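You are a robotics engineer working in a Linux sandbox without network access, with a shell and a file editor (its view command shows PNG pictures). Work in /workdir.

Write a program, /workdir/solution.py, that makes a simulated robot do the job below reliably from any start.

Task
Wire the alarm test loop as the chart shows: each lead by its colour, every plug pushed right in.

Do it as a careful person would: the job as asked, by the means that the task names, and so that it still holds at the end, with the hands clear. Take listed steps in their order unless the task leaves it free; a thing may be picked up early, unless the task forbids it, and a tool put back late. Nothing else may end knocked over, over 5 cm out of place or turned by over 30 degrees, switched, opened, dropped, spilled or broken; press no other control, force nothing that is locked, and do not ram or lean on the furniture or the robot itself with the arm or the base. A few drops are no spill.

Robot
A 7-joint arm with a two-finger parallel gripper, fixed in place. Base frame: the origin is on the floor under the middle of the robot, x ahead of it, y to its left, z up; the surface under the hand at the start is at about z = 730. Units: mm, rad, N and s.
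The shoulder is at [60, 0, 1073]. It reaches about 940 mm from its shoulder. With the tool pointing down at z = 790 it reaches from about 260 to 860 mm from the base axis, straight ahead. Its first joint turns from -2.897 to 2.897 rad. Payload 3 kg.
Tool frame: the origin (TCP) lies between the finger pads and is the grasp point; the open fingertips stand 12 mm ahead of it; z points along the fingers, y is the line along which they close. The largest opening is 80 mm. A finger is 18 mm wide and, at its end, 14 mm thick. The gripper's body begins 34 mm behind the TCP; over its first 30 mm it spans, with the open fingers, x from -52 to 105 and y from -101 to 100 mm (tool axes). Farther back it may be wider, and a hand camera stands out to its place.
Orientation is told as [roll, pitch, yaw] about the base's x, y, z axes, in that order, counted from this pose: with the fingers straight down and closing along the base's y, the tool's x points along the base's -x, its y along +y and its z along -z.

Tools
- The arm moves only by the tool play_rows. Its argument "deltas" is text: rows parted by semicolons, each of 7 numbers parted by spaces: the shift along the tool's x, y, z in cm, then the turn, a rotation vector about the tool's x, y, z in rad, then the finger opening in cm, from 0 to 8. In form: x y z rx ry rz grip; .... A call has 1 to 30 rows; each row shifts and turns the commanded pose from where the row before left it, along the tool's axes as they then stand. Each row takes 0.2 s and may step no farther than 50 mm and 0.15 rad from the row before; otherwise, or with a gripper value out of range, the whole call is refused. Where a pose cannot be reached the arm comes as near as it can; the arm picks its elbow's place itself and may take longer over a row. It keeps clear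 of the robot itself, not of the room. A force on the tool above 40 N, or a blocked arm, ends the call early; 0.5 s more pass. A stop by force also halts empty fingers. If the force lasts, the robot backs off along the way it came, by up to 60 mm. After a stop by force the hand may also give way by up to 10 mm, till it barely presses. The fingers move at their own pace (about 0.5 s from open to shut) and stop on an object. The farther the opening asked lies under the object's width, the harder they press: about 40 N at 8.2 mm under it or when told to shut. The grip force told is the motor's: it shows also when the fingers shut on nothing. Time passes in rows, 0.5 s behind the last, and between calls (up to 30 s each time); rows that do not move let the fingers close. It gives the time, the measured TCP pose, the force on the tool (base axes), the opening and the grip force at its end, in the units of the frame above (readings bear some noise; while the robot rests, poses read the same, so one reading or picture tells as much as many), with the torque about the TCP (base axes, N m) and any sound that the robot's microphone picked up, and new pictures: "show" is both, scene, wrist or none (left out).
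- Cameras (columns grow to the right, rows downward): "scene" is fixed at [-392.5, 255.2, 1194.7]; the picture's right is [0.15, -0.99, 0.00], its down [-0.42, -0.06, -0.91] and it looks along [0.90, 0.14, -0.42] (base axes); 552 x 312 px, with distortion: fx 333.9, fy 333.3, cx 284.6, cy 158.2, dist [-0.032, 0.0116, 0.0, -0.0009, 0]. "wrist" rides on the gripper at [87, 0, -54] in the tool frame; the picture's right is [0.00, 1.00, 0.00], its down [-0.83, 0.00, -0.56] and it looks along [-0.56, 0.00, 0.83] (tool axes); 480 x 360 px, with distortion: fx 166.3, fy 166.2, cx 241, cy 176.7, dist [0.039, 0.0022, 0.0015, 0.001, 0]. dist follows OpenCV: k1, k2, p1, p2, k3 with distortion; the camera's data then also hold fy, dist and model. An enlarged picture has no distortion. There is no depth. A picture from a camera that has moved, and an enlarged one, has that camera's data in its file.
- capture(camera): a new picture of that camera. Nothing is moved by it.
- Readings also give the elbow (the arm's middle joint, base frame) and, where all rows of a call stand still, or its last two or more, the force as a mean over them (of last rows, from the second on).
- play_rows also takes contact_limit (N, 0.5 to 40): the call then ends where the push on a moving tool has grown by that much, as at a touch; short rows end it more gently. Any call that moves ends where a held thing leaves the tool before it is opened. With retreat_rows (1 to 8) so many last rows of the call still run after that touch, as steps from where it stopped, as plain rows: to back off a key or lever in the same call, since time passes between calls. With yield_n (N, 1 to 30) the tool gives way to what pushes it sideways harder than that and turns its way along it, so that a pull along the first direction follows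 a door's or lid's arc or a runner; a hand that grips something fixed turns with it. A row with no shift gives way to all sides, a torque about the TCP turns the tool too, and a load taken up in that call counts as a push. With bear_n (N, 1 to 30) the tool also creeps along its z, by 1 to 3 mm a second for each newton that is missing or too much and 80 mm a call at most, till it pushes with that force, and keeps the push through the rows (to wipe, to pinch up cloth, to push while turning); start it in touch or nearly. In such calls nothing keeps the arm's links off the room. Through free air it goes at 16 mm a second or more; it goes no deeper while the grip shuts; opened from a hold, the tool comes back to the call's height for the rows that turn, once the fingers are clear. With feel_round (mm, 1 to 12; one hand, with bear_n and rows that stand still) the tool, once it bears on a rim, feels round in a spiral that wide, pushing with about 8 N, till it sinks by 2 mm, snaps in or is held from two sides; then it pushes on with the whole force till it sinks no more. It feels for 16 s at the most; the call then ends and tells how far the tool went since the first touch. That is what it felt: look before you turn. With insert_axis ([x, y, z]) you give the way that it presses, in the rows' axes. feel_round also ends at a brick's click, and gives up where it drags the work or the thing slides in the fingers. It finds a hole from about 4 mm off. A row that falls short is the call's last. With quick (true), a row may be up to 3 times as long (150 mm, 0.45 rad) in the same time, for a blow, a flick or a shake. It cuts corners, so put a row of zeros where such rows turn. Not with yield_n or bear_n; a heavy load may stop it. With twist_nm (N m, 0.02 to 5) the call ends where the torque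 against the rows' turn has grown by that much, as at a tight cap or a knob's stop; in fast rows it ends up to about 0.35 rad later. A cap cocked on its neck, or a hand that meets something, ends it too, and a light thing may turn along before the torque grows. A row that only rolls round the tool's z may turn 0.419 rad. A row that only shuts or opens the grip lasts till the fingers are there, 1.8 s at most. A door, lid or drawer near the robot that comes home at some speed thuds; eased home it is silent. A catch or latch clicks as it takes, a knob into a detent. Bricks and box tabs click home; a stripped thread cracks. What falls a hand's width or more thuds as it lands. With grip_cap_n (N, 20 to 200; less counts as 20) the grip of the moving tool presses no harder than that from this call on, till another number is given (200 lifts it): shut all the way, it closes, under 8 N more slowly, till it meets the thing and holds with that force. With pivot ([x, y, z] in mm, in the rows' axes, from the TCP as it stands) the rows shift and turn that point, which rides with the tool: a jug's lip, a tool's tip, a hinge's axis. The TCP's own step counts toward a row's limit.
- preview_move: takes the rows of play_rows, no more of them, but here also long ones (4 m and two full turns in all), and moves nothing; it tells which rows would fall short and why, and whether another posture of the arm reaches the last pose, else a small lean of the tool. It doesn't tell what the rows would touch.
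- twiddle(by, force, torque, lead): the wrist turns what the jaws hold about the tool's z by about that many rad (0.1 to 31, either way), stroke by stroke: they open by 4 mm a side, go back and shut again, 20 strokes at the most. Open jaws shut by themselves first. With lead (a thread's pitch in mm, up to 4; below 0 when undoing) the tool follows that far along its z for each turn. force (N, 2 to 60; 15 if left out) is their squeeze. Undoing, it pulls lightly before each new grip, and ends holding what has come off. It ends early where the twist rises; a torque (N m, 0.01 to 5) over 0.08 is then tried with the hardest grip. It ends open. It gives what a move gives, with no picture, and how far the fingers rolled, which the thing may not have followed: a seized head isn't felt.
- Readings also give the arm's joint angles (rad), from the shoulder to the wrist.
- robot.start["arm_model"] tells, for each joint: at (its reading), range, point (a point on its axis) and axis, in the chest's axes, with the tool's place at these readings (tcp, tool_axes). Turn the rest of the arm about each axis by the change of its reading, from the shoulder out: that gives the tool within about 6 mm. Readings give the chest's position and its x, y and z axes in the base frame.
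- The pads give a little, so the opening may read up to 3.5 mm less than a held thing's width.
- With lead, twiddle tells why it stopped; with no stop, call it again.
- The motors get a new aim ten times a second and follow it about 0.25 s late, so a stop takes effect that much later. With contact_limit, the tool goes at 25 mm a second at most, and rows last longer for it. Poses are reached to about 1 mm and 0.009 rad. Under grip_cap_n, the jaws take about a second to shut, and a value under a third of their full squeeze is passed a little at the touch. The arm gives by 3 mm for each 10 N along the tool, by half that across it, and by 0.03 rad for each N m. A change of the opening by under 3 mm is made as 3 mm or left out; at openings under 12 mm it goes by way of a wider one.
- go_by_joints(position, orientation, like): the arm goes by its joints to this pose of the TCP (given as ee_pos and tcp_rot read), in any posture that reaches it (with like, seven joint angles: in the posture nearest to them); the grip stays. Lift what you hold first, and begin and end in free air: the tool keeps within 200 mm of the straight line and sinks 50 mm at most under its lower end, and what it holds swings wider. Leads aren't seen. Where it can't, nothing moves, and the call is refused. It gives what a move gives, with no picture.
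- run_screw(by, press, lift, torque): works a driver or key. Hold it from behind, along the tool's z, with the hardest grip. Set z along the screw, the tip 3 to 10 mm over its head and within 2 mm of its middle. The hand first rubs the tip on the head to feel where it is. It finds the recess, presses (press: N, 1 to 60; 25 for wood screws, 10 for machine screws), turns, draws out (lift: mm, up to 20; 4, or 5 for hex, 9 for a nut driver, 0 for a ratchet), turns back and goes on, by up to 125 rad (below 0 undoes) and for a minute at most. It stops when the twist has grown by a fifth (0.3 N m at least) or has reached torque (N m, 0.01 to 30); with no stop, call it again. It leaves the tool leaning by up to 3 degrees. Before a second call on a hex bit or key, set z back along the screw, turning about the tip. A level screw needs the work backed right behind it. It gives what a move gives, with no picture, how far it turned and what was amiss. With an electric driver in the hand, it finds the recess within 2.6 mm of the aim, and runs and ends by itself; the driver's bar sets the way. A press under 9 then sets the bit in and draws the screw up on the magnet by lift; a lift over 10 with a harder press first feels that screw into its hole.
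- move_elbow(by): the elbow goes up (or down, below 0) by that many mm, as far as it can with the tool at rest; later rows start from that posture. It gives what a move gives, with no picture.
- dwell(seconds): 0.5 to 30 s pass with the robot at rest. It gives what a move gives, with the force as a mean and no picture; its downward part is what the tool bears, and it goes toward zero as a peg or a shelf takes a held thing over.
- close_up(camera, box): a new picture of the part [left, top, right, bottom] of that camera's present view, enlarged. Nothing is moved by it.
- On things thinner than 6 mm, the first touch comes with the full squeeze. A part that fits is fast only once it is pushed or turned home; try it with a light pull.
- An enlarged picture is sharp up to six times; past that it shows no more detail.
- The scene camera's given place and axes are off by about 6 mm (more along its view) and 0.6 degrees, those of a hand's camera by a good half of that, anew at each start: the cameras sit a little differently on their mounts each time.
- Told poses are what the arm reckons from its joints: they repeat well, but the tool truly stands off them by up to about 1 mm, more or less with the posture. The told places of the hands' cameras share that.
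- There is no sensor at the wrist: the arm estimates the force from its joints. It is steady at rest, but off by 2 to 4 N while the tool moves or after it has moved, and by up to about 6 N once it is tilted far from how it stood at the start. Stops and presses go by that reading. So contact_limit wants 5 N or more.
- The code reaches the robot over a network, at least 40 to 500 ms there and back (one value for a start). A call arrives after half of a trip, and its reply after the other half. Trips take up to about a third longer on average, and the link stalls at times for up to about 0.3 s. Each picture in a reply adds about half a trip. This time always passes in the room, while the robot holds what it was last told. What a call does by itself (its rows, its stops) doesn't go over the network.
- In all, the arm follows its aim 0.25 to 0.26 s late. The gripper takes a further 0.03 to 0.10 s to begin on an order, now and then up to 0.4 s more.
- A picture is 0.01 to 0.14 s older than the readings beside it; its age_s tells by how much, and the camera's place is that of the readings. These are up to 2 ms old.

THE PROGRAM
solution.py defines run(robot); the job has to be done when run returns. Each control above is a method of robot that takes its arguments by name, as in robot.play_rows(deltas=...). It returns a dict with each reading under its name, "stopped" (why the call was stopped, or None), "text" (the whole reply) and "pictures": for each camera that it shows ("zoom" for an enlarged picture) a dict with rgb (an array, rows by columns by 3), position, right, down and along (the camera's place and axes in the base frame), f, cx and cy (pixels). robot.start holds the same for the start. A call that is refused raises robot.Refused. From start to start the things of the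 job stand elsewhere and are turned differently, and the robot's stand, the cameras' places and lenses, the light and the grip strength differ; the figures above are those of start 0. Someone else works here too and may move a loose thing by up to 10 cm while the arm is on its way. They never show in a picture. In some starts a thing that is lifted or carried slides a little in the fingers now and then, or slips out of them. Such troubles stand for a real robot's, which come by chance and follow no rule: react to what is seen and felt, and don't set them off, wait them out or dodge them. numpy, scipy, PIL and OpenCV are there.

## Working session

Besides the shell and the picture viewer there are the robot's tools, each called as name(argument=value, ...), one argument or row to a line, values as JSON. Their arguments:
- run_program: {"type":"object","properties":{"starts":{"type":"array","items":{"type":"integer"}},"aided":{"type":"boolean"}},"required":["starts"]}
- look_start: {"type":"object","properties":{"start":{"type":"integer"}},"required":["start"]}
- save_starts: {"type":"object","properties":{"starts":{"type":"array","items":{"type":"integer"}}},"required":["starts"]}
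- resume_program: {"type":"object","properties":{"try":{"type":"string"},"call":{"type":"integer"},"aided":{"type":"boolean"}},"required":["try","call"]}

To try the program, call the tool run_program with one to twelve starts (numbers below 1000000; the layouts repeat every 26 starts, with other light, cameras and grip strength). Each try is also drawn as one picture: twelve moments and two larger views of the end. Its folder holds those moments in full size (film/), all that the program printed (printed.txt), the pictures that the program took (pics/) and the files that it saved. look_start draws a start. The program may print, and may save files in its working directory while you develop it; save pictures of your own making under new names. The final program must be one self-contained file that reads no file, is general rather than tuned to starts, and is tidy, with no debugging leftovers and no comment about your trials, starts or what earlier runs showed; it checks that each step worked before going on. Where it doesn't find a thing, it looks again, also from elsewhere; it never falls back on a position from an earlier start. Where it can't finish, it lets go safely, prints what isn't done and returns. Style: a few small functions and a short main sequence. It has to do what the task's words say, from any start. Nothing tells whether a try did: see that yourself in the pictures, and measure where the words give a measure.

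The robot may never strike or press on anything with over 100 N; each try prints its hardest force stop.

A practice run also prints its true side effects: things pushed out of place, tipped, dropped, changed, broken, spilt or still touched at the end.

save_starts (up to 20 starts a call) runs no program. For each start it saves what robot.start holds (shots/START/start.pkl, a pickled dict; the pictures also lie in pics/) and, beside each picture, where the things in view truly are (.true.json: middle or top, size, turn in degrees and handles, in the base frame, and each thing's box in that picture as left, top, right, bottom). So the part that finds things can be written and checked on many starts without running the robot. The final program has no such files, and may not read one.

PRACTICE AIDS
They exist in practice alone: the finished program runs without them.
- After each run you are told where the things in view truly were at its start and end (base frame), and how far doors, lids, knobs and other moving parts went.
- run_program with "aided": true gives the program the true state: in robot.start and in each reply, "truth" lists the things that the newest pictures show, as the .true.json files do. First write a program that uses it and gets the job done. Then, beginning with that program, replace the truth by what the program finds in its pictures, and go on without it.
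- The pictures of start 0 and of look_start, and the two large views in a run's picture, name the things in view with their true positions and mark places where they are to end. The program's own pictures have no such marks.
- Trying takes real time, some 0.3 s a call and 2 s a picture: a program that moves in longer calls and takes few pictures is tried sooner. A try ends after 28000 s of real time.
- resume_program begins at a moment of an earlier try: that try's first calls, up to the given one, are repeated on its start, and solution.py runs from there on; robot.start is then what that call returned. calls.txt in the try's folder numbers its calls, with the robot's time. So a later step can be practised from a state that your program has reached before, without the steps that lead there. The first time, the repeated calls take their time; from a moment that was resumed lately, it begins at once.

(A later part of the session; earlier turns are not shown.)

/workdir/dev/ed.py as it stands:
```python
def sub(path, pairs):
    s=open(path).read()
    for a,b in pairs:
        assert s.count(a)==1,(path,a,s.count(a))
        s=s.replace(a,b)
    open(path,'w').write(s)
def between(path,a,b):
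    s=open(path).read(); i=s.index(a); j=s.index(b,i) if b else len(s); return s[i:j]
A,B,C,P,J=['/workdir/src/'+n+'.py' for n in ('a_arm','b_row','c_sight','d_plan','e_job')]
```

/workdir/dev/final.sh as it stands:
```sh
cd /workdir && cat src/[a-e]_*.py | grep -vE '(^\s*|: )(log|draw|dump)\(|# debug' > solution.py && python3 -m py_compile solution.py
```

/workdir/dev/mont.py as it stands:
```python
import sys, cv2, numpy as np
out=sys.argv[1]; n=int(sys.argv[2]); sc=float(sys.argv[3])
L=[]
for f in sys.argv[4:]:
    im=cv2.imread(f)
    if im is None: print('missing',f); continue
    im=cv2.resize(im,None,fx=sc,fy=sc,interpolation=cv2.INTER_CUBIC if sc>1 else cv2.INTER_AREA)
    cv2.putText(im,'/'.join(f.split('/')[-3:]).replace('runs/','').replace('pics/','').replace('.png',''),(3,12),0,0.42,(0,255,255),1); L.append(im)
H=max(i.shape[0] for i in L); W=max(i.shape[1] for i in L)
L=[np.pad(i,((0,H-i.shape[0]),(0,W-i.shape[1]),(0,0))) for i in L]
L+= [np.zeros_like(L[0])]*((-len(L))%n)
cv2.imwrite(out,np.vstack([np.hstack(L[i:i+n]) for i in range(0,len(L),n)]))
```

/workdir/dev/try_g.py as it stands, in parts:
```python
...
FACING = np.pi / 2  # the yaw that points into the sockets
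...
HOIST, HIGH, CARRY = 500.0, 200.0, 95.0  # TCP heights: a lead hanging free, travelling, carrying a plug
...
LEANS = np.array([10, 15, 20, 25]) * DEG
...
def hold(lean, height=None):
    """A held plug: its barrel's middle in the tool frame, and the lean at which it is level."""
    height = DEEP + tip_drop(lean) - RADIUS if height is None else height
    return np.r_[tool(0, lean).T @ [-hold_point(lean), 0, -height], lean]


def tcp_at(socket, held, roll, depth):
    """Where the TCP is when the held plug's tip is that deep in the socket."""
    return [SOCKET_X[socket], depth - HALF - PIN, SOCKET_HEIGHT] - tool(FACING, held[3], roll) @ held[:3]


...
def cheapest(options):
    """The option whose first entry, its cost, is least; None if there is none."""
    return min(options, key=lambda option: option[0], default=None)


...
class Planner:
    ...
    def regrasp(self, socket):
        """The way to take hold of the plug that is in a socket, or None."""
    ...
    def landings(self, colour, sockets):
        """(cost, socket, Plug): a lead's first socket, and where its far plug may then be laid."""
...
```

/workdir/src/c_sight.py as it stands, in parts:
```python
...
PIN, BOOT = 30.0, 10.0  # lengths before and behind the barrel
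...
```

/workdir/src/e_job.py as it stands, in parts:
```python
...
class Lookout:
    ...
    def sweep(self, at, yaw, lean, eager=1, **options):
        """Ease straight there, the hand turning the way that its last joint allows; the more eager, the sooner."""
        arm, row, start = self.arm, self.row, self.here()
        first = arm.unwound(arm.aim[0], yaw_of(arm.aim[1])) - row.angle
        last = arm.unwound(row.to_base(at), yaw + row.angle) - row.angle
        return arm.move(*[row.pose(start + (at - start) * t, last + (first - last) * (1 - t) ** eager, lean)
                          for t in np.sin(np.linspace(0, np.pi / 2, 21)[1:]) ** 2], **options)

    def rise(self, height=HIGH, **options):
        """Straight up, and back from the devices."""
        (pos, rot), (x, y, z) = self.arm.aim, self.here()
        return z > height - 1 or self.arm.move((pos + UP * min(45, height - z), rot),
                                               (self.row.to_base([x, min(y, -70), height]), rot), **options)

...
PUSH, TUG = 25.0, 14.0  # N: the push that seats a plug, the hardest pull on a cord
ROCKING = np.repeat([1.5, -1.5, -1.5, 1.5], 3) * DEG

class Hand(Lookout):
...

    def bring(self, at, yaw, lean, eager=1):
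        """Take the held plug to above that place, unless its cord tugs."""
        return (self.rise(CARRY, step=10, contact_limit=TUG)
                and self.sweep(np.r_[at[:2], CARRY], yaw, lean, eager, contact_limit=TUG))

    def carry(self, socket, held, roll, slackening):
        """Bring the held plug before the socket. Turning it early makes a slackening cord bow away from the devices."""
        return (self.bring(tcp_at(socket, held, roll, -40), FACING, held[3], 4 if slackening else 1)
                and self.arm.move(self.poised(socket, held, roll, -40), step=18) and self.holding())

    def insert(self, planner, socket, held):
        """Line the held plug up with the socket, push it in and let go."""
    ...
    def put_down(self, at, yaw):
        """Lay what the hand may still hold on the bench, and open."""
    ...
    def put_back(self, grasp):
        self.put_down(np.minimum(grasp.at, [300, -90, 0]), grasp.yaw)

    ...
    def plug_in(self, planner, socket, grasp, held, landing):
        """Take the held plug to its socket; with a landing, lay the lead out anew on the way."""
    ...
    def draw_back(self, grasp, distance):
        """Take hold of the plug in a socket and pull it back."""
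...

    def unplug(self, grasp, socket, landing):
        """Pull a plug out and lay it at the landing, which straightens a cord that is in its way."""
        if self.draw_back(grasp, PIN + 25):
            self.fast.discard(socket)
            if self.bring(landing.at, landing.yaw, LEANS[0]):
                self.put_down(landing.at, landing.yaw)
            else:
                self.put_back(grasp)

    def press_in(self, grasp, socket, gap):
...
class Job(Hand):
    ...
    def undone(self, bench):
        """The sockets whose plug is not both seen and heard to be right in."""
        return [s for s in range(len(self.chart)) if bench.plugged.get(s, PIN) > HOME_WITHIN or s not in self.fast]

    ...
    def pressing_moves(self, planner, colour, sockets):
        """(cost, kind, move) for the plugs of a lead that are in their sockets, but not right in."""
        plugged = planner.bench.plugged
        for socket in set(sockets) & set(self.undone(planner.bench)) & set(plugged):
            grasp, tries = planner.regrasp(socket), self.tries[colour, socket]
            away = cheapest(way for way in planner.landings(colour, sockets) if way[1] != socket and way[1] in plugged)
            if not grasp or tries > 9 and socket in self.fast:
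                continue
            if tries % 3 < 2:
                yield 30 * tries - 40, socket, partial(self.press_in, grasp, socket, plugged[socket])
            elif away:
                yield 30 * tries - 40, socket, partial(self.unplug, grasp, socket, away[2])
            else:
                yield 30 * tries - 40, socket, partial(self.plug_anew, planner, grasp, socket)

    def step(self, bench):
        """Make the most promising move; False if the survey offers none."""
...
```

```bash
cd /workdir && cat src/b_row.py src/c_sight.py; ls; ls tries 2>/dev/null | tail -5
```

```text
# ---------------------------------------------------------------- the row of sockets

DEVICE_PITCH, SOCKET_PAIR = 133.0, 58.0  # five devices, two sockets each
SOCKET_X = np.array([(i // 2 - 2) * DEVICE_PITCH + (i % 2 - 0.5) * SOCKET_PAIR for i in range(10)])
SOCKET_HEIGHT, SOCKET_RADIUS = 31.0, 7.3
BENCH_TOP = 730.0
FACING = np.pi / 2  # the yaw that points into the sockets


class Row:
    """The devices' frame: x along the row, y into the sockets, z up from the bench top."""

    def __init__(self, x, y, z, angle):
        self.numbers = np.array([x, y, z, angle])
        self.origin, self.angle, self.axes = self.numbers[:3], angle, turn('z', angle)
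        self.inward = self.axes[:, 1]
        self.sockets = self.to_base(np.c_[SOCKET_X, np.zeros(10), np.full(10, SOCKET_HEIGHT)])

    def to_base(self, points):
        return self.origin + np.asarray(points) @ self.axes.T

    def to_row(self, points):
        return (np.asarray(points) - self.origin) @ self.axes

    def pose(self, point, yaw=FACING, lean=0.0, roll=0.0):
        """A tool pose that is given in this frame."""
        return self.to_base(point), tool(self.angle + yaw, lean, roll)


def spot_row(view, yaw):
    """A rough Row from one far view: ten dark spots, spaced as the sockets are, facing the camera."""
    level = BENCH_TOP + SOCKET_HEIGHT
    flat = grid(np.arange(-520, 520, 2), np.arange(20, 460, 2)) @ turn('z', yaw - np.pi / 2).T
    points = flat + np.r_[view.eye[:2], level]
    light = np.log(view.sample(points).max(-1) + 8.0)
    dark = ndimage.grey_closing(ndimage.gaussian_filter(light, 1), 13) - ndimage.gaussian_filter(light, 1)
    dark = ndimage.gaussian_filter(dark, 1.5) - ndimage.gaussian_filter(dark, 6)
    peaks = (dark == ndimage.maximum_filter(dark, 9)) & (dark > 0.06) & view.sees(points)
    spots = points[peaks][np.argsort(-dark[peaks])[:200], :2]
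    best, best_score = None, 7.0
    for i, j in ((0, 9), (1, 8), (0, 7), (2, 9)):
        span, apart = spots[None] - spots[:, None], SOCKET_X[j] - SOCKET_X[i]
        stretch = abs(np.linalg.norm(span, axis=-1) / apart - 1)
        fitting = (stretch < 0.03) & (span @ heading(yaw - np.pi / 2)[:2] > apart / 2)
        for a, b in zip(*np.nonzero(fitting)):
            places = spots[a] + np.outer(SOCKET_X - SOCKET_X[i], span[a, b]) / apart
            misses = np.linalg.norm(places[:, None] - spots, axis=-1).min(1)
            score = np.exp(-(misses / 6) ** 2).sum() - 20 * stretch[a, b]
            if score > best_score:
                best, best_score = Row(*places.mean(0), BENCH_TOP, np.arctan2(*span[a, b][::-1])), score
    return best


def see_socket(view, row, index, reach):
    """Where on the devices' face an empty socket shows, within reach of where the row has it."""
    socket, cell = row.sockets[index], 0.4
    ray = socket - view.eye
    if not view.sees(socket, 14) or ray @ row.inward < 0.4 * np.linalg.norm(ray):
        return None
    side = np.arange(-26, 27) * cell
    pattern = np.clip(np.hypot(*np.meshgrid(side, side)) - SOCKET_RADIUS + 0.5, 0, 1).astype(np.float32)
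    wide = np.arange(-26 - int(reach / cell), 27 + int(reach / cell)) * cell
    face = np.array([row.axes[:, 0], UP, row.inward])
    patch = view.sample(socket + grid(wide, wide) @ face).mean(-1).astype(np.float32)
    match = cv2.matchTemplate(patch, pattern, cv2.TM_CCOEFF_NORMED)
    if match.max() < 0.7:
        return None
    peak = np.array(ndimage.center_of_mass(np.maximum(match - match.max() + 0.05, 0)))
    return socket + (wide[26] + cell * peak[::-1]) @ face[:2]


def socket_marks(view, row, reach):
    """(socket, pixel) for each empty socket that shows."""
    places = [see_socket(view, row, index, reach) for index in range(len(SOCKET_X))]
    return [(index, view.project(place)) for index, place in enumerate(places) if place is not None]


def fit_row(sightings, row):
    """The Row and the camera's mounting error that best explain the sockets seen, and the misfit."""
    def misfit(numbers):
        sockets = Row(*numbers[:4]).sockets
        errors = [(View(picture, numbers[4:]).project(sockets[[i for i, _ in marks]]) - [m for _, m in marks])
                  * 170 / picture['f'] / 0.25 for picture, marks in sightings if marks]
        return np.r_[np.concatenate(errors).ravel(), (numbers[2] - BENCH_TOP) / 0.03,
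                     numbers[4:7] / [3.0, 3.0, 6.0], numbers[7:] / 0.006]

    fit = optimize.least_squares(misfit, np.r_[row.numbers, np.zeros(6)], loss='soft_l1', x_scale='jac')
    return Row(*fit.x[:4]), fit.x[4:], np.median(abs(fit.fun))


# ---------------------------------------------------------------- colours and the chart

COLOURS = ('red', 'orange', 'yellow', 'green', 'blue')
HUES = np.array([-1.0, 22.0, 47.0, 145.0, 221.0])
DIMMEST = np.array([0.35, 0.7, 0.7, 0.3, 0.35])  # of each colour, as a share of the bench's brightness


def shades(rgb, white):
    """Hue, saturation and brightness, with white taken for neutral and of brightness one."""
    return np.moveaxis(cv2.cvtColor((rgb / white).astype(np.float32), cv2.COLOR_RGB2HSV), -1, 0)


def paint(rgb, white, dimmest=DIMMEST, palest=0.4):
    """For each pixel the index of the lead colour that it has, or -1."""
    hue, saturation, value = shades(rgb, white)
    off = abs((hue[..., None] - HUES + 180) % 360 - 180)
    colour = off.argmin(-1)
    return np.where((off.min(-1) < 28) & (saturation > palest) & (value > dimmest[colour]), colour, -1)


def read_chart(view, row):
    """The colour for each socket: the line across the chart's ten wire ends. None if unreadable."""
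    wall = grid(np.arange(-330, 330), np.arange(90, 420))[..., [0, 2, 1]] + [0, 200, 0]
    points = row.to_base(wall)
    seen, rgb = view.sees(points), view.sample(points)
    if not seen.any():
        return None
    white = np.median(rgb[seen & (rgb.sum(-1) >= np.percentile(rgb[seen].sum(-1), 70))], axis=0)
    votes = Counter()
    for line in np.where(seen, paint(rgb, white, DIMMEST * 0.7, 0.28), -1):
        runs, count = ndimage.label(line >= 0)
        runs = [np.nonzero(runs == n + 1)[0] for n in range(count)]
        runs = [run for run in runs if len(run) > 2]
        order = tuple(int(np.bincount(line[run]).argmax()) for run in runs)
        steps = np.diff([run.mean() for run in runs])
        if sorted(order) == sorted(2 * list(range(5))) and steps.max() < 2 * steps.min():
            votes[order] += 1
    best = votes.most_common(1)
    return best[0][0] if best and best[0][1] >= 4 else None


# ---------------------------------------------------------------- plugs and cords on the bench

RADIUS, HALF = 7.0, 14.0  # of a plug's barrel
PIN, BOOT = 30.0, 10.0  # lengths before and behind the barrel
RIM_BIAS = 0.7  # the gap that a seated barrel's outline seems to show
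CELLS = grid(np.arange(-500, 385), np.arange(-290, 0))  # the bench before the row

Plug = namedtuple('Plug', 'colour at yaw')


def frame(yaw):
    """Rows: ahead, to the left, up."""
    return turn('z', yaw).T


def lookup(cells, points):
    """A map of the bench at points of the row's frame; zero outside it."""
    index = np.moveaxis(points[..., 1::-1] - CELLS[0, 0, 1::-1], -1, 0)
    return ndimage.map_coordinates(cells, index, order=1)


def bulky_things(colour, seen):
    """Where patches of one colour lie that are too wide to be part of a lead."""
    disc, solid = cv2.getStructuringElement(cv2.MORPH_ELLIPSE, (33, 33)), np.zeros(seen.shape, bool)
    for index in range(len(COLOURS)):
        patches = ndimage.binary_closing(colour == index, iterations=2) | ~seen
        solid |= cv2.morphologyEx(patches.astype(np.uint8), cv2.MORPH_OPEN, disc) > 0
    return ndimage.binary_dilation(solid & (colour >= 0), iterations=4)


class Bench:
    """The bench from above, in the row's frame: where each colour lies, and the plugs.

    plugged tells for each socket with a plug in it how much farther that stands out than its fast neighbours;
    plugs are the loose ones. A plug that is known to be fast may be partly hidden.
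    """

    def __init__(self, views, row, white, chart, fast):
        gaps = [seat_gap(views, row, socket, colour, white, 0.55 if socket in fast else 0.8)
                for socket, colour in enumerate(chart)]
        gaps = {socket: gap for socket, gap in enumerate(gaps) if gap is not None}
        self.plugged = {socket: gap - np.median([RIM_BIAS] + [gaps[s] for s in gaps.keys() & fast
                                                              if 0 < abs(s - socket) < 4])
                        for socket, gap in gaps.items()}
        points = row.to_base(CELLS + RADIUS * UP)
        far = np.array([np.where(v.sees(points), np.linalg.norm(points - v.eye, axis=-1), np.inf) for v in views])
        rgb = np.take_along_axis(np.array([v.sample(points) for v in views]), far.argmin(0)[None, ..., None], 0)[0]
        seen = np.isfinite(far.min(0))
        colour = np.where(seen & (CELLS[..., 1] < -3), paint(rgb, white), -1)
        self.bulky = bulky_things(np.where(seen, paint(rgb, white, DIMMEST * 0.4), -1), seen)
        colour[self.bulky] = -1
        self.masks = [(colour == c).astype(np.float32) for c in range(len(COLOURS))]
        self.dark = np.clip((0.6 - shades(rgb, white)[2]) * 5, 0, 1) * (colour < 0)
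        self.rgb = rgb  # debug
        self.plugs = [plug for c in range(len(COLOURS))
                      for plug in self.find_plugs(c, [s for s in self.plugged if chart[s] == c])]
        self.cords = (colour >= 0).astype(np.float32)
        for plug in self.plugs:
            local = abs((CELLS - plug.at) @ frame(plug.yaw).T)
            self.cords[(local[..., 0] < HALF + 5) & (local[..., 1] < RADIUS + 4) & (colour == plug.colour)] = 0

    def likeness(self, colour, at, yaw):
        """How well a barrel with its boot and cord explains the map at each of the points."""
        def share(cells, along, across):
            return lookup(cells, at[..., None, :] + grid(along, across).reshape(-1, 3) @ frame(yaw)).mean(-1)

        own = self.masks[colour]
        return (share(own, np.arange(-13, 14, 2), np.arange(-6, 7, 2))
                - 0.5 * share(own, np.arange(-12, 13, 3), [-13, -9, 9, 13])
                - 0.2 * share(own, [-17, 17, 20], [-5, 0, 5])
                + 0.2 * share(self.dark, [-18, -20, -22], [-1, 1]) + 0.2 * share(own, [-27, -30, -33], [0]))

    def find_plugs(self, colour, taken):
        """The loose plugs of the lead that has plugs in the taken sockets."""
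        full = ndimage.gaussian_filter(self.masks[colour], 5)
        near, found = grid(np.arange(-9, 10, 1.5), np.arange(-9, 10, 1.5)).reshape(-1, 3), []
        for seed in CELLS[(full == ndimage.maximum_filter(full, 15)) & (full > 0.55)]:
            yaws = np.arange(0, 360, 12) * DEG
            scores = np.array([self.likeness(colour, seed + near, yaw) for yaw in yaws])
            turned, place = np.unravel_index(scores.argmax(), scores.shape)
            start = np.r_[(seed + near[place])[:2], yaws[turned]]
            score, (x, y, yaw) = climb(lambda p: self.likeness(colour, np.r_[p[:2], 0], p[2]), start, [1, 1, 0.08])
            found.append((score, Plug(colour, np.array([x, y, RADIUS]), wrap(yaw))))
        plugs = []
        for score, plug in sorted(found, key=lambda f: -f[0]):
            plugged = any(abs(plug.at[0] - SOCKET_X[s]) < 25 and plug.at[1] > -20 - self.plugged[s] for s in taken)
            if score > 0.8 and not plugged and all(np.linalg.norm(plug.at - p.at) > 12 for p in plugs):
                plugs.append(plug)
        return plugs[:2 - len(taken)]

    def follow(self, colour, at, yaw, length):
        """Points 6 mm apart along a cord, from at onward, as far as it shows."""
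        points, lost, swings = [], 0, np.arange(-40, 41, 5) * DEG
        soft = ndimage.gaussian_filter(self.masks[colour], 1)
        while len(points) * 6 < length and lost < 6:
            rays = np.array([at + np.outer(np.arange(3, 20, 2), heading(yaw + s)) for s in swings])
            cover = lookup(soft, rays).mean(-1) - 0.15 * abs(swings)
            yaw += swings[cover.argmax()]
            at = at + 6 * heading(yaw)
            lost = lost + 1 if lookup(self.masks[colour], at[None])[0] < 0.5 else 0
            points.append(at)
        return np.array(points[:len(points) - lost]).reshape(-1, 3)


def climb(score, start, steps):
    """The best score near start, and where it is."""
    simplex = np.vstack([start, start + np.diag(steps)])
    best = optimize.minimize(lambda p: -score(p), start, method='Nelder-Mead',
                             options=dict(initial_simplex=simplex, xatol=0.01, fatol=1e-4, maxfev=300))
    return -best.fun, best.x


def silhouette(view, centre, axis):
    """The pixels that a barrel fills, seen from behind."""
    side = np.cross(axis, UP) / np.linalg.norm(np.cross(axis, UP))
    angles = np.arange(0, 360, 15) * DEG
    ring = np.outer(np.cos(angles), side) + np.outer(np.sin(angles), np.cross(side, axis))
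    shape = np.zeros(view.rgb.shape[:2], np.uint8)
    for fill, ends in ((1, ((HALF, 6.85), (-HALF, 6.85))), (0, ((-HALF, 3.9), (-HALF - BOOT, 2.8)))):
        rims = np.vstack([centre + along * axis + radius * ring for along, radius in ends])
        cv2.fillConvexPoly(shape, cv2.convexHull(np.round(view.project(rims) * 16).astype(np.int32)), fill, shift=4)
    return shape


def fit_barrel(view, mask, pose_of, starts, steps, tries=1):
    """The numbers whose barrel (centre, axis = pose_of(numbers)) best fills the mask, and how well."""
    area = float(silhouette(view, *pose_of(starts[0])).sum()) + 1
    gain = (2 * mask - 1).astype(np.float32)

    def score(numbers):
        return cv2.sumElems(gain * silhouette(view, *pose_of(numbers)))[0] / area

    tops = [climb(score, start, np.array(steps)) for start in sorted(starts, key=score)[-tries:]]
    _, numbers = climb(score, max(tops, key=lambda top: top[0])[1], np.array(steps) * 0.4)
    shape = silhouette(view, *pose_of(numbers)) > 0
    return numbers, mask[shape].mean() if shape.any() else 0.0


def seat_gap(views, row, socket, colour, white, least):
    """How far a barrel of that colour seems to stand off the socket's face; None if the socket holds none.

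    Its rear rim tells the gap, for at its front a caught cord or a reflection may show the same colour.
    """
    def pose_of(numbers):
        return home + row.axes @ [numbers[1], -numbers[0], 0], row.inward

    home = row.sockets[socket] - HALF * row.inward
    view = min(views, key=lambda v: np.linalg.norm(v.eye - home)).around(home - 12 * row.inward, 36, 4)
    mask = paint(view.rgb, white, DIMMEST * 0.4) == colour
    found, filled = fit_barrel(view, mask, pose_of, [np.array([gap, 0.0]) for gap in range(0, 25, 2)], [1, 0.5])
    if not (filled > least and abs(found[1]) < 3 and -7 < found[0] < 25):
        return None
    rear = np.where(silhouette(view, *pose_of(found - [HALF, 0])), 0.5, mask)
    return fit_barrel(view, rear, pose_of, [found + [more, 0] for more in range(6)], [1, 0.5])[0][0]

__pycache__
dev
pics
runs
shots
solution.py
src
start0
```

```bash
cd /workdir && cat dev/resume.py dev/build.sh; ls runs | tail -8; ls runs/040_start3022 runs/040_start3022/film; ls runs/040_start3022/pics | tail -20
```

```text
# usage: resume.py RUN SURVEY STEPS [extra python] -> debug solution.py that goes on from just before that survey
import sys,subprocess; sys.path.insert(0,'/workdir/dev')
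from replay import *
S=load('/workdir/dev/final_b.py'); run,n,steps=sys.argv[1],int(sys.argv[2]),int(sys.argv[3])
row,fix,white,surveys,P=rebuild(S,run)
subprocess.run('sh /workdir/dev/build.sh',shell=True)
open('/workdir/solution.py','a').write('''
def run(robot):
    job = Job(robot); job.row = Row(*%r); job.arm.fix = np.array(%r); job.chart = %r; job.white = np.array(%r)
    job.arm.opening = 24
    bench = job.survey(); job.fast = set(bench.plugged)
    %s
    for _ in range(%d):
        log('gaps', np.array([bench.plugged.get(s, 99) for s in range(10)]), job.undone(bench))
        if not job.undone(bench): break
        job.step(bench); bench = job.survey()
    draw(bench)
'''%(row.numbers.tolist(),fix.tolist(),CHART,white.tolist(),sys.argv[4] if len(sys.argv)>4 else 'pass',steps))
print('call',surveys[n][0][1]-1,'t',surveys[n][0][2])
cd /workdir && cat src/[a-z]_*.py > solution.py && python3 -m pyflakes solution.py 2>/dev/null; python3 -m py_compile solution.py
040_start3021
040_start3022
040_start3023
040_start3024
040_start3025
041_start3022
042_start3022
043_start3022
runs/040_start3022:
calls.txt
film
film.png
pics
printed.txt
solution.py

runs/040_start3022/film:
00_0s.png
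01_38s.png
02_88s.png
03_136s.png
04_202s.png
05_293s.png
06_385s.png
07_541s.png
08_770s.png
09_960s.png
10_1124s.png
11_1316s.png
508_zoom.json
508_zoom.png
536_zoom.json
536_zoom.png
538_zoom.json
538_zoom.png
540_zoom.json
540_zoom.png
568_zoom.json
568_zoom.png
570_zoom.json
570_zoom.png
572_zoom.json
572_zoom.png
708_zoom.json
708_zoom.png
710_zoom.json
710_zoom.png
712_zoom.json
712_zoom.png
```

```bash
cd /workdir && ls runs/040_start3022/pics | grep png | tr '\n' ' '; cat runs/043_start3022/printed.txt | head -80
```

```text
000_scene.png 000_wrist.png 001_wrist.png 003_wrist.png 007_wrist.png 009_wrist.png 012_wrist.png 014_wrist.png 017_wrist.png 019_wrist.png 023_zoom.png 026_zoom.png 028_zoom.png 031_zoom.png 036_zoom.png 051_zoom.png 072_zoom.png 074_zoom.png 076_zoom.png 081_zoom.png 089_zoom.png 107_zoom.png 110_zoom.png 112_zoom.png 117_zoom.png 130_zoom.png 148_zoom.png 150_zoom.png 152_zoom.png 157_zoom.png 164_zoom.png 180_zoom.png 182_zoom.png 184_zoom.png 189_zoom.png 201_zoom.png 218_zoom.png 220_zoom.png 222_zoom.png 226_zoom.png 233_zoom.png 249_zoom.png 251_zoom.png 253_zoom.png 267_zoom.png 270_zoom.png 272_zoom.png 276_zoom.png 286_zoom.png 304_zoom.png 306_zoom.png 308_zoom.png 312_zoom.png 319_zoom.png 335_zoom.png 337_zoom.png 339_zoom.png 343_zoom.png 353_zoom.png 372_zoom.png 374_zoom.png 376_zoom.png 380_zoom.png 387_zoom.png 417_zoom.png 420_zoom.png 422_zoom.png 457_zoom.png 459_zoom.png 461_zoom.png 494_zoom.png 496_zoom.png 498_zoom.png 508_zoom.png 536_zoom.png 538_zoom.png 540_zoom.png 568_zoom.png 570_zoom.png 572_zoom.png 708_zoom.png 710_zoom.png 712_zoom.png 
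```

```bash
cd /workdir && python3 dev/mont.py dev/m.png 2 1.3 runs/040_start3022/pics/380_zoom.png runs/040_start3022/pics/387_zoom.png runs/040_start3022/pics/420_zoom.png runs/040_start3022/pics/422_zoom.png runs/040_start3022/pics/417_zoom.png runs/040_start3022/pics/508_zoom.png
```

```text
(no output)
```

View /workdir/dev/m.png

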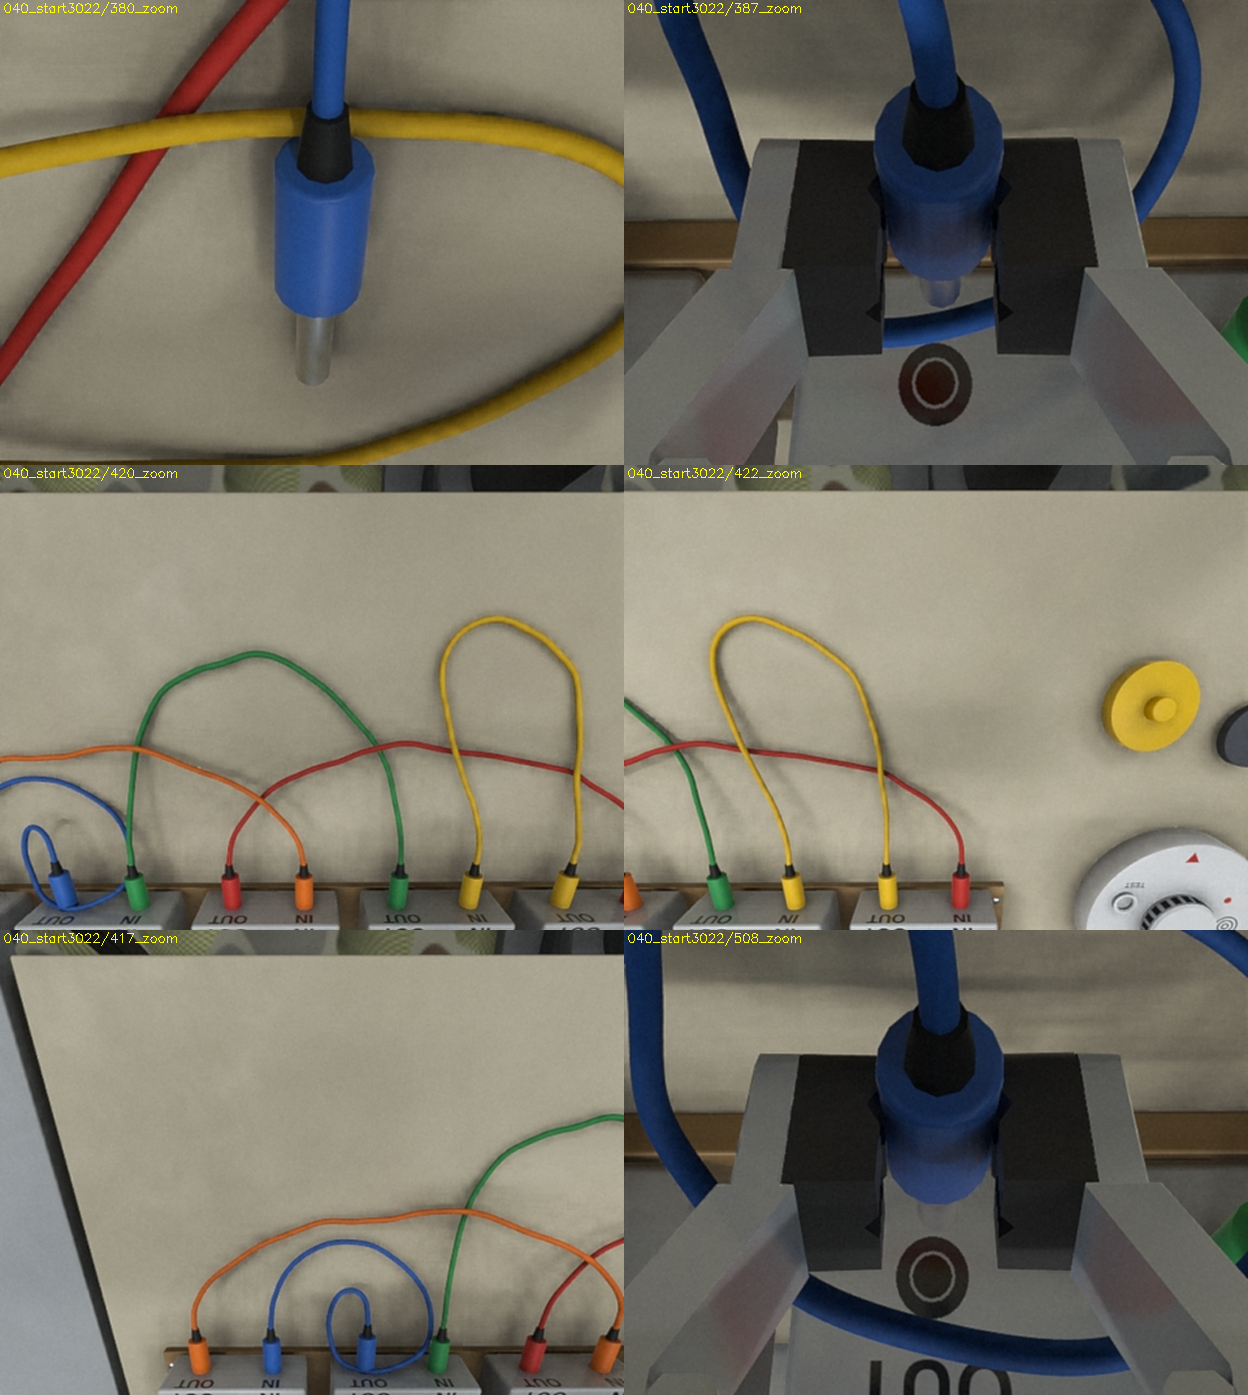

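```bash
cd /workdir && cp -r src dev/src_043 && cat > dev/e44.py <<'EOF'
import sys; sys.path.insert(0,'/workdir/dev')
from ed import *
sub(J,[('''    def unplug(self, grasp, socket, landing):
        """Pull a plug out and lay it at the landing, which straightens a cord that is in its way."""
        if self.draw_back(grasp, PIN + 25):
            self.fast.discard(socket)
            if self.bring(landing.at, landing.yaw, LEANS[0]):
                self.put_down(landing.at, landing.yaw)
            else:
                self.put_back(grasp)
''','''    def uncoil(self, planner, grasp, socket):
        """Pull a plug out, lift its cord off the lead's other plug, and put it in again."""
        if self.draw_back(grasp, PIN + 25):
            self.rise(UNCOILED, step=10, contact_limit=TUG)
            self.plug_in(planner, socket, grasp, hold(grasp.lean), None)
'''),
('''    def bring(self, at, yaw, lean, eager=1):
        """Take the held plug to above that place, unless its cord tugs."""
        return (self.rise(CARRY, step=10, contact_limit=TUG)
                and self.sweep(np.r_[at[:2], CARRY], yaw, lean, eager, contact_limit=TUG))

''',''),
('''        return (self.bring(tcp_at(socket, held, roll, -40), FACING, held[3], 4 if slackening else 1)
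''','''        above = np.r_[tcp_at(socket, held, roll, -40)[:2], CARRY]
        return (self.rise(CARRY, step=10, contact_limit=TUG)
                and self.sweep(above, FACING, held[3], 4 if slackening else 1, contact_limit=TUG)
'''),
('''        plugged = planner.bench.plugged
        for socket in set(sockets) & set(self.undone(planner.bench)) & set(plugged):
            grasp, tries = planner.regrasp(socket), self.tries[colour, socket]
            away = cheapest(way for way in planner.landings(colour, sockets) if way[1] != socket and way[1] in plugged)
            if not grasp or tries > 9 and socket in self.fast:
                continue
            if tries % 3 < 2:
                yield 30 * tries - 40, socket, partial(self.press_in, grasp, socket, plugged[socket])
            elif away:
                yield 30 * tries - 40, socket, partial(self.unplug, grasp, socket, away[2])
            else:
                yield 30 * tries - 40, socket, partial(self.plug_anew, planner, grasp, socket)
''','''        plugged = planner.bench.plugged
        grasps = {socket: planner.regrasp(socket) for socket in sockets if socket in plugged}
        for socket, other in (sockets, sockets[::-1]):
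            grasp, tries = grasps.get(socket), self.tries[colour, socket]
            if not grasp or socket not in self.undone(planner.bench) or tries > 11 and socket in self.fast:
                continue
            if tries % 6 == 2:
                move = partial(self.plug_anew, planner, grasp, socket)
            elif tries % 6 == 4 and grasps.get(other):
                move = partial(self.uncoil, planner, grasps[other], other)
            else:
                move = partial(self.press_in, grasp, socket, plugged[socket])
            yield 30 * tries - 40, socket, move
'''),
('''ROCKING = ''','''UNCOILED = 300.0  # the height of a plug whose cord is lifted off the other
ROCKING = '''),
])
EOF
python3 dev/e44.py && python3 dev/resume.py 040_start3022 15 4 "job.tries[4, 7] = 4"
```

```text
call 515 t 1088.2
```

resume_program(
  try="040_start3022",
  call=515,
)

```text
start 3022: the program ran to its end; ended at 1205 s after 58 calls; force stops 0; side effects: none; picture: runs/044_start3022/film.png
truly, at the start (base frame, mm): red lead middle [349.0, 424.0, 734.0]; red plug middle [115.0, 452.0, 737.0], turned 83.0 degrees; red plug middle [583.0, 395.0, 737.0], turned 86.0 degrees; yellow lead middle [463.0, 315.0, 733.0]; yellow plug middle [228.0, 300.0, 737.0], turned 95.0 degrees; yellow plug middle [698.0, 337.0, 737.0], turned 94.0 degrees; green lead middle [443.0, 428.0, 733.0]; green plug middle [214.0, 485.0, 737.0], turned 76.0 degrees; green plug middle [674.0, 389.0, 737.0], turned 81.0 degrees; blue lead middle [355.0, 324.0, 734.0]; blue plug middle [120.0, 336.0, 737.0], turned 87.0 degrees; blue plug middle [589.0, 295.0, 737.0], turned 80.0 degrees; orange lead middle [459.0, 418.0, 734.0]; orange plug middle [224.0, 431.0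, 737.0], turned 91.0 degrees; orange plug middle [688.0, 447.0, 737.0], turned 106.0 degrees
truly, at the end (base frame, mm): red lead middle [277.0, 424.0, 744.0]; red plug middle [439.0, 516.0, 761.0], turned 0.0 degrees; red plug middle [115.0, 516.0, 761.0], turned -180.0 degrees; yellow lead middle [228.0, 391.0, 742.0]; yellow plug middle [248.0, 516.0, 761.0], turned 0.0 degrees; yellow plug middle [173.0, 516.0, 761.0], turned 180.0 degrees; green lead middle [414.0, 396.0, 741.0]; green plug middle [306.0, 516.0, 761.0], turned 0.0 degrees; green plug middle [514.0, 516.0, 761.0], turned -180.0 degrees; blue lead middle [602.0, 457.0, 750.0]; blue plug middle [572.0, 516.0, 761.0], turned 0.0 degrees; blue plug middle [647.0, 516.0, 761.0], turned -180.0 degrees; orange lead middle [544.0, 425.0, 746.0]; orange plug middle [381.0, 516.0, 761.0], turned -180.0 degrees; orange plug middle [705.0, 516.0, 761.0], turned 0.0 degrees; yellow dust cap middle [-15.0, 370.0, 744.0], turned 0.0 degrees
```

```bash
cd /workdir && cat runs/044_start3022/printed.txt | cut -c1-160 | head -70; ls runs/044_start3022/pics | grep png | tr '\n' ' '
```

```text
572_wrist.png 574_zoom.png 576_zoom.png 578_zoom.png 588_zoom.png 606_zoom.png 608_zoom.png 610_zoom.png 626_zoom.png 628_zoom.png 630_zoom.png 
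```

View /workdir/runs/044_start3022/film.png

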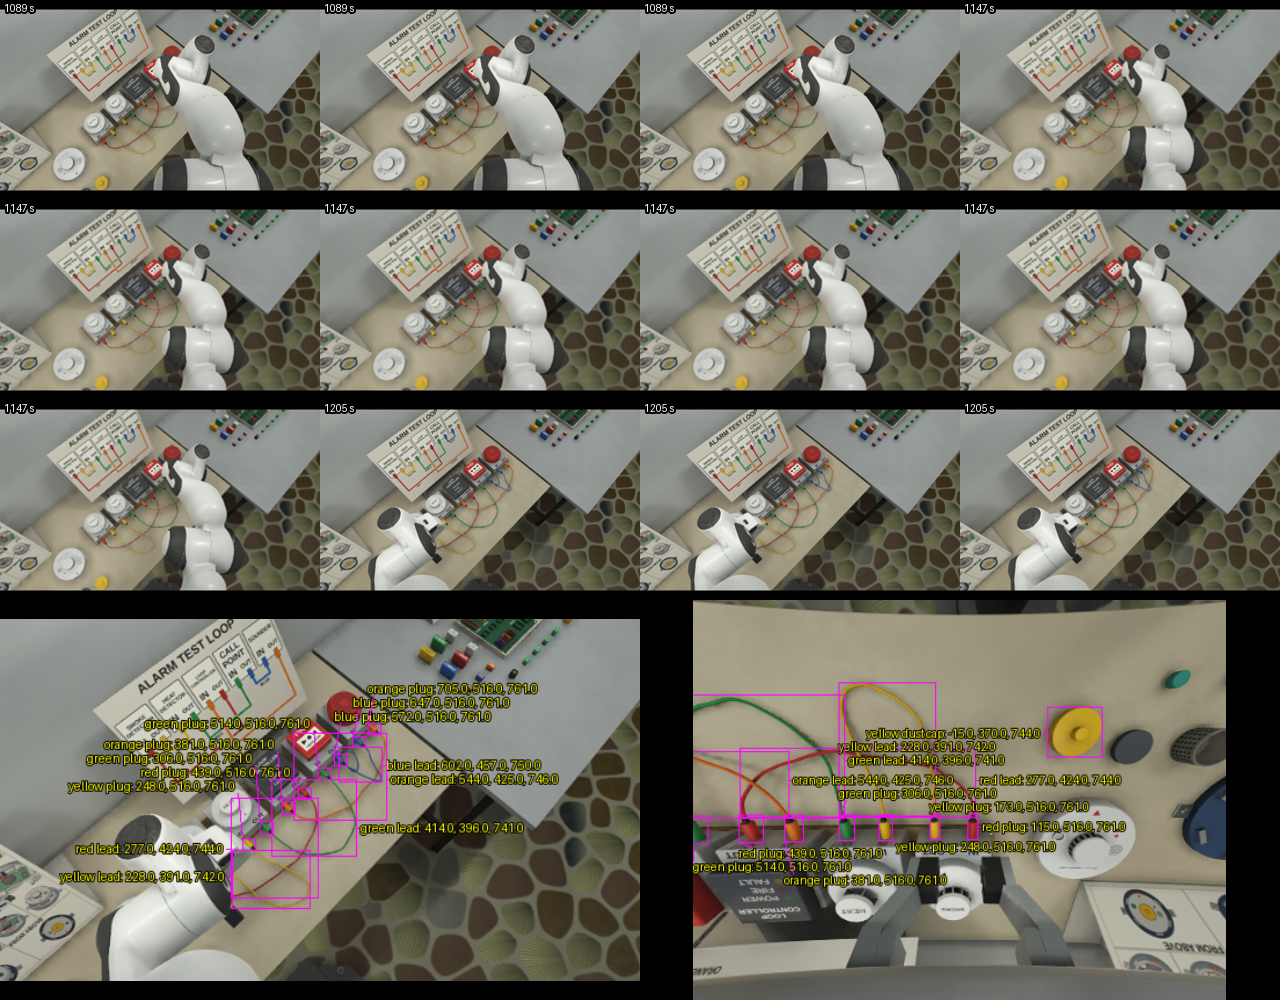

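```bash
cd /workdir && cd runs/044_start3022 && ls . pics | head -40; cd /workdir; python3 dev/mont.py dev/m.png 3 0.9 runs/044_start3022/pics/{574,578,588,606,610,626,630}_zoom.png
```

```text
.:
b00.png
b01.png
b02.png
calls.txt
film
film.png
log.txt
pics
printed.txt
s00.pkl
s01.pkl
s02.pkl
solution.py

pics:
572_wrist.json
572_wrist.png
574_zoom.json
574_zoom.png
576_zoom.json
576_zoom.png
578_zoom.json
578_zoom.png
588_zoom.json
588_zoom.png
606_zoom.json
606_zoom.png
608_zoom.json
608_zoom.png
610_zoom.json
610_zoom.png
626_zoom.json
626_zoom.png
628_zoom.json
628_zoom.png
630_zoom.json
630_zoom.png
```

View /workdir/dev/m.png

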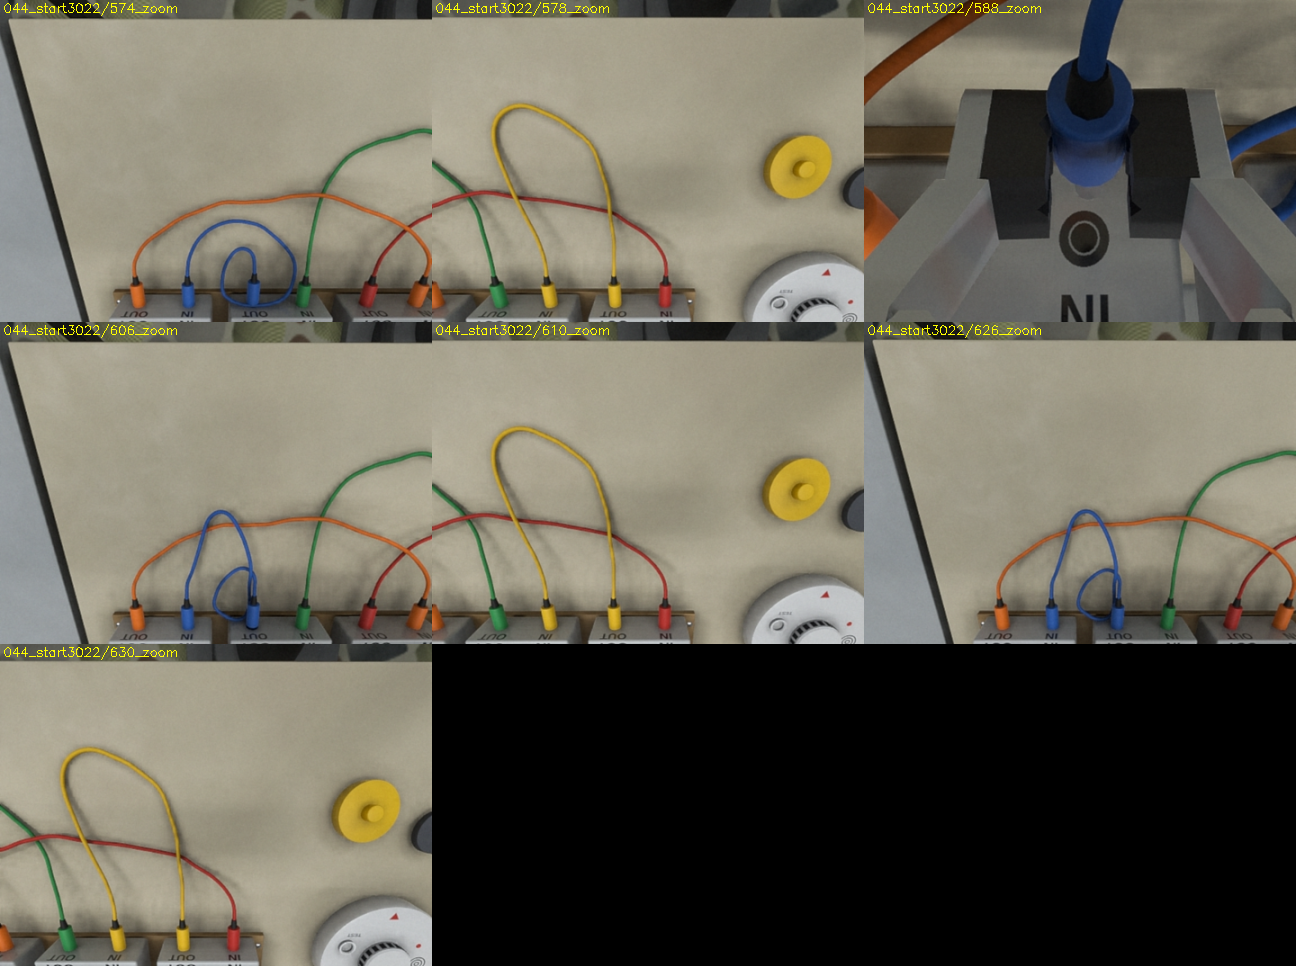

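```bash
cd /workdir && cut -c1-170 runs/044_start3022/log.txt | head -60; cut -c1-150 runs/044_start3022/calls.txt | tail -58 | grep -i -E "stop|limit" | head
```

```text
1098 gaps [-0.1 0.2 -0.4 -0.2 0.2 0.0 -1.0 3.1 -0.3 -0.7] [7]
1098 #0 UNCOIL c0.0 z40 [90.0 15.0 0.0] 24 8
1111 down [0.4 -0.1 0.9] [-1.2 -0.4 0.2]
1112 gap 12.90
1117 !!! {'heard': 'pop'} [645.7 445.4 768.8] [0.7 0.3 0.6]
1139 in hand [-6.0 1.8 12.4] 14.46 was [-2.4 0.0 9.5] 15.00 0.99
1139 way (30.0, np.float64(0.0))
1146 entered 15.09 [-2.6 -5.5 1.3]
1146   push 0.00 of 22.91 [-2.8 -4.7 0.2] 0.00 None
1147   push 3.10 of 22.91 [-2.0 -3.1 -0.9] 0.00 None
1149   push 6.00 of 22.91 [-1.9 -2.8 -1.5] 0.00 None
1150   push 7.30 of 22.91 [-3.7 -8.6 0.9] 0.00 None
1152   push 8.40 of 22.91 [-2.8 -11.2 0.9] 0.00 None
1153   push 9.30 of 22.91 [-2.6 -16.2 0.6] 0.00 None
1154   push 14.90 of 22.91 [1.8 -9.3 -2.0] 0.00 None
1156   push 18.60 of 22.91 [-0.1 -7.8 -2.5] 0.00 snap
1157   push 19.40 of 22.91 [-2.1 -13.9 -0.2] 0.00 None
1158   push 19.50 of 22.91 [-4.4 -19.7 1.4] 0.03 None
1171 gaps [0.3 0.8 -0.2 0.3 -0.1 -0.3 -0.6 4.0 -0.3 -0.3] [7]
1171 #1 PRESS_IN c0.0 z40 [90.0 15.0 0.0] 24 7 4.04
1183 down [0.6 -0.2 0.6] [-0.9 -0.3 1.6]
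1185 gap 12.50
1186   push 0.00 of 14.04 [0.0 0.0 0.0] 0.00 None
1187   push 0.10 of 14.04 [-2.5 -6.2 1.6] 0.00 None
1188   push 2.30 of 14.04 [-3.3 -9.5 1.7] 0.00 snap
1190   push 3.50 of 14.04 [-3.4 -13.5 -0.2] 0.00 None
1191   push 3.60 of 14.04 [-4.8 -21.0 2.4] 0.03 None
1204 gaps [0.1 0.5 0.4 -0.5 -0.4 -0.3 -0.3 1.1 0.3 -0.6] []
1204 #2 END
1204 gaps [0.1 0.5 0.4 -0.5 -0.4 -0.3 -0.3 1.1 0.3 -0.6]
```

```bash
cd /workdir && sh dev/final.sh && awk 'length>120' solution.py; python3 dev/unused.py; grep -n -E "log\(|draw\(|dump\(|debug" solution.py; wc -l solution.py; cp solution.py dev/final_c.py; cp -r src dev/src_045
```

```text
223:    light = np.log(view.sample(points).max(-1) + 8.0)
1181 solution.py
```

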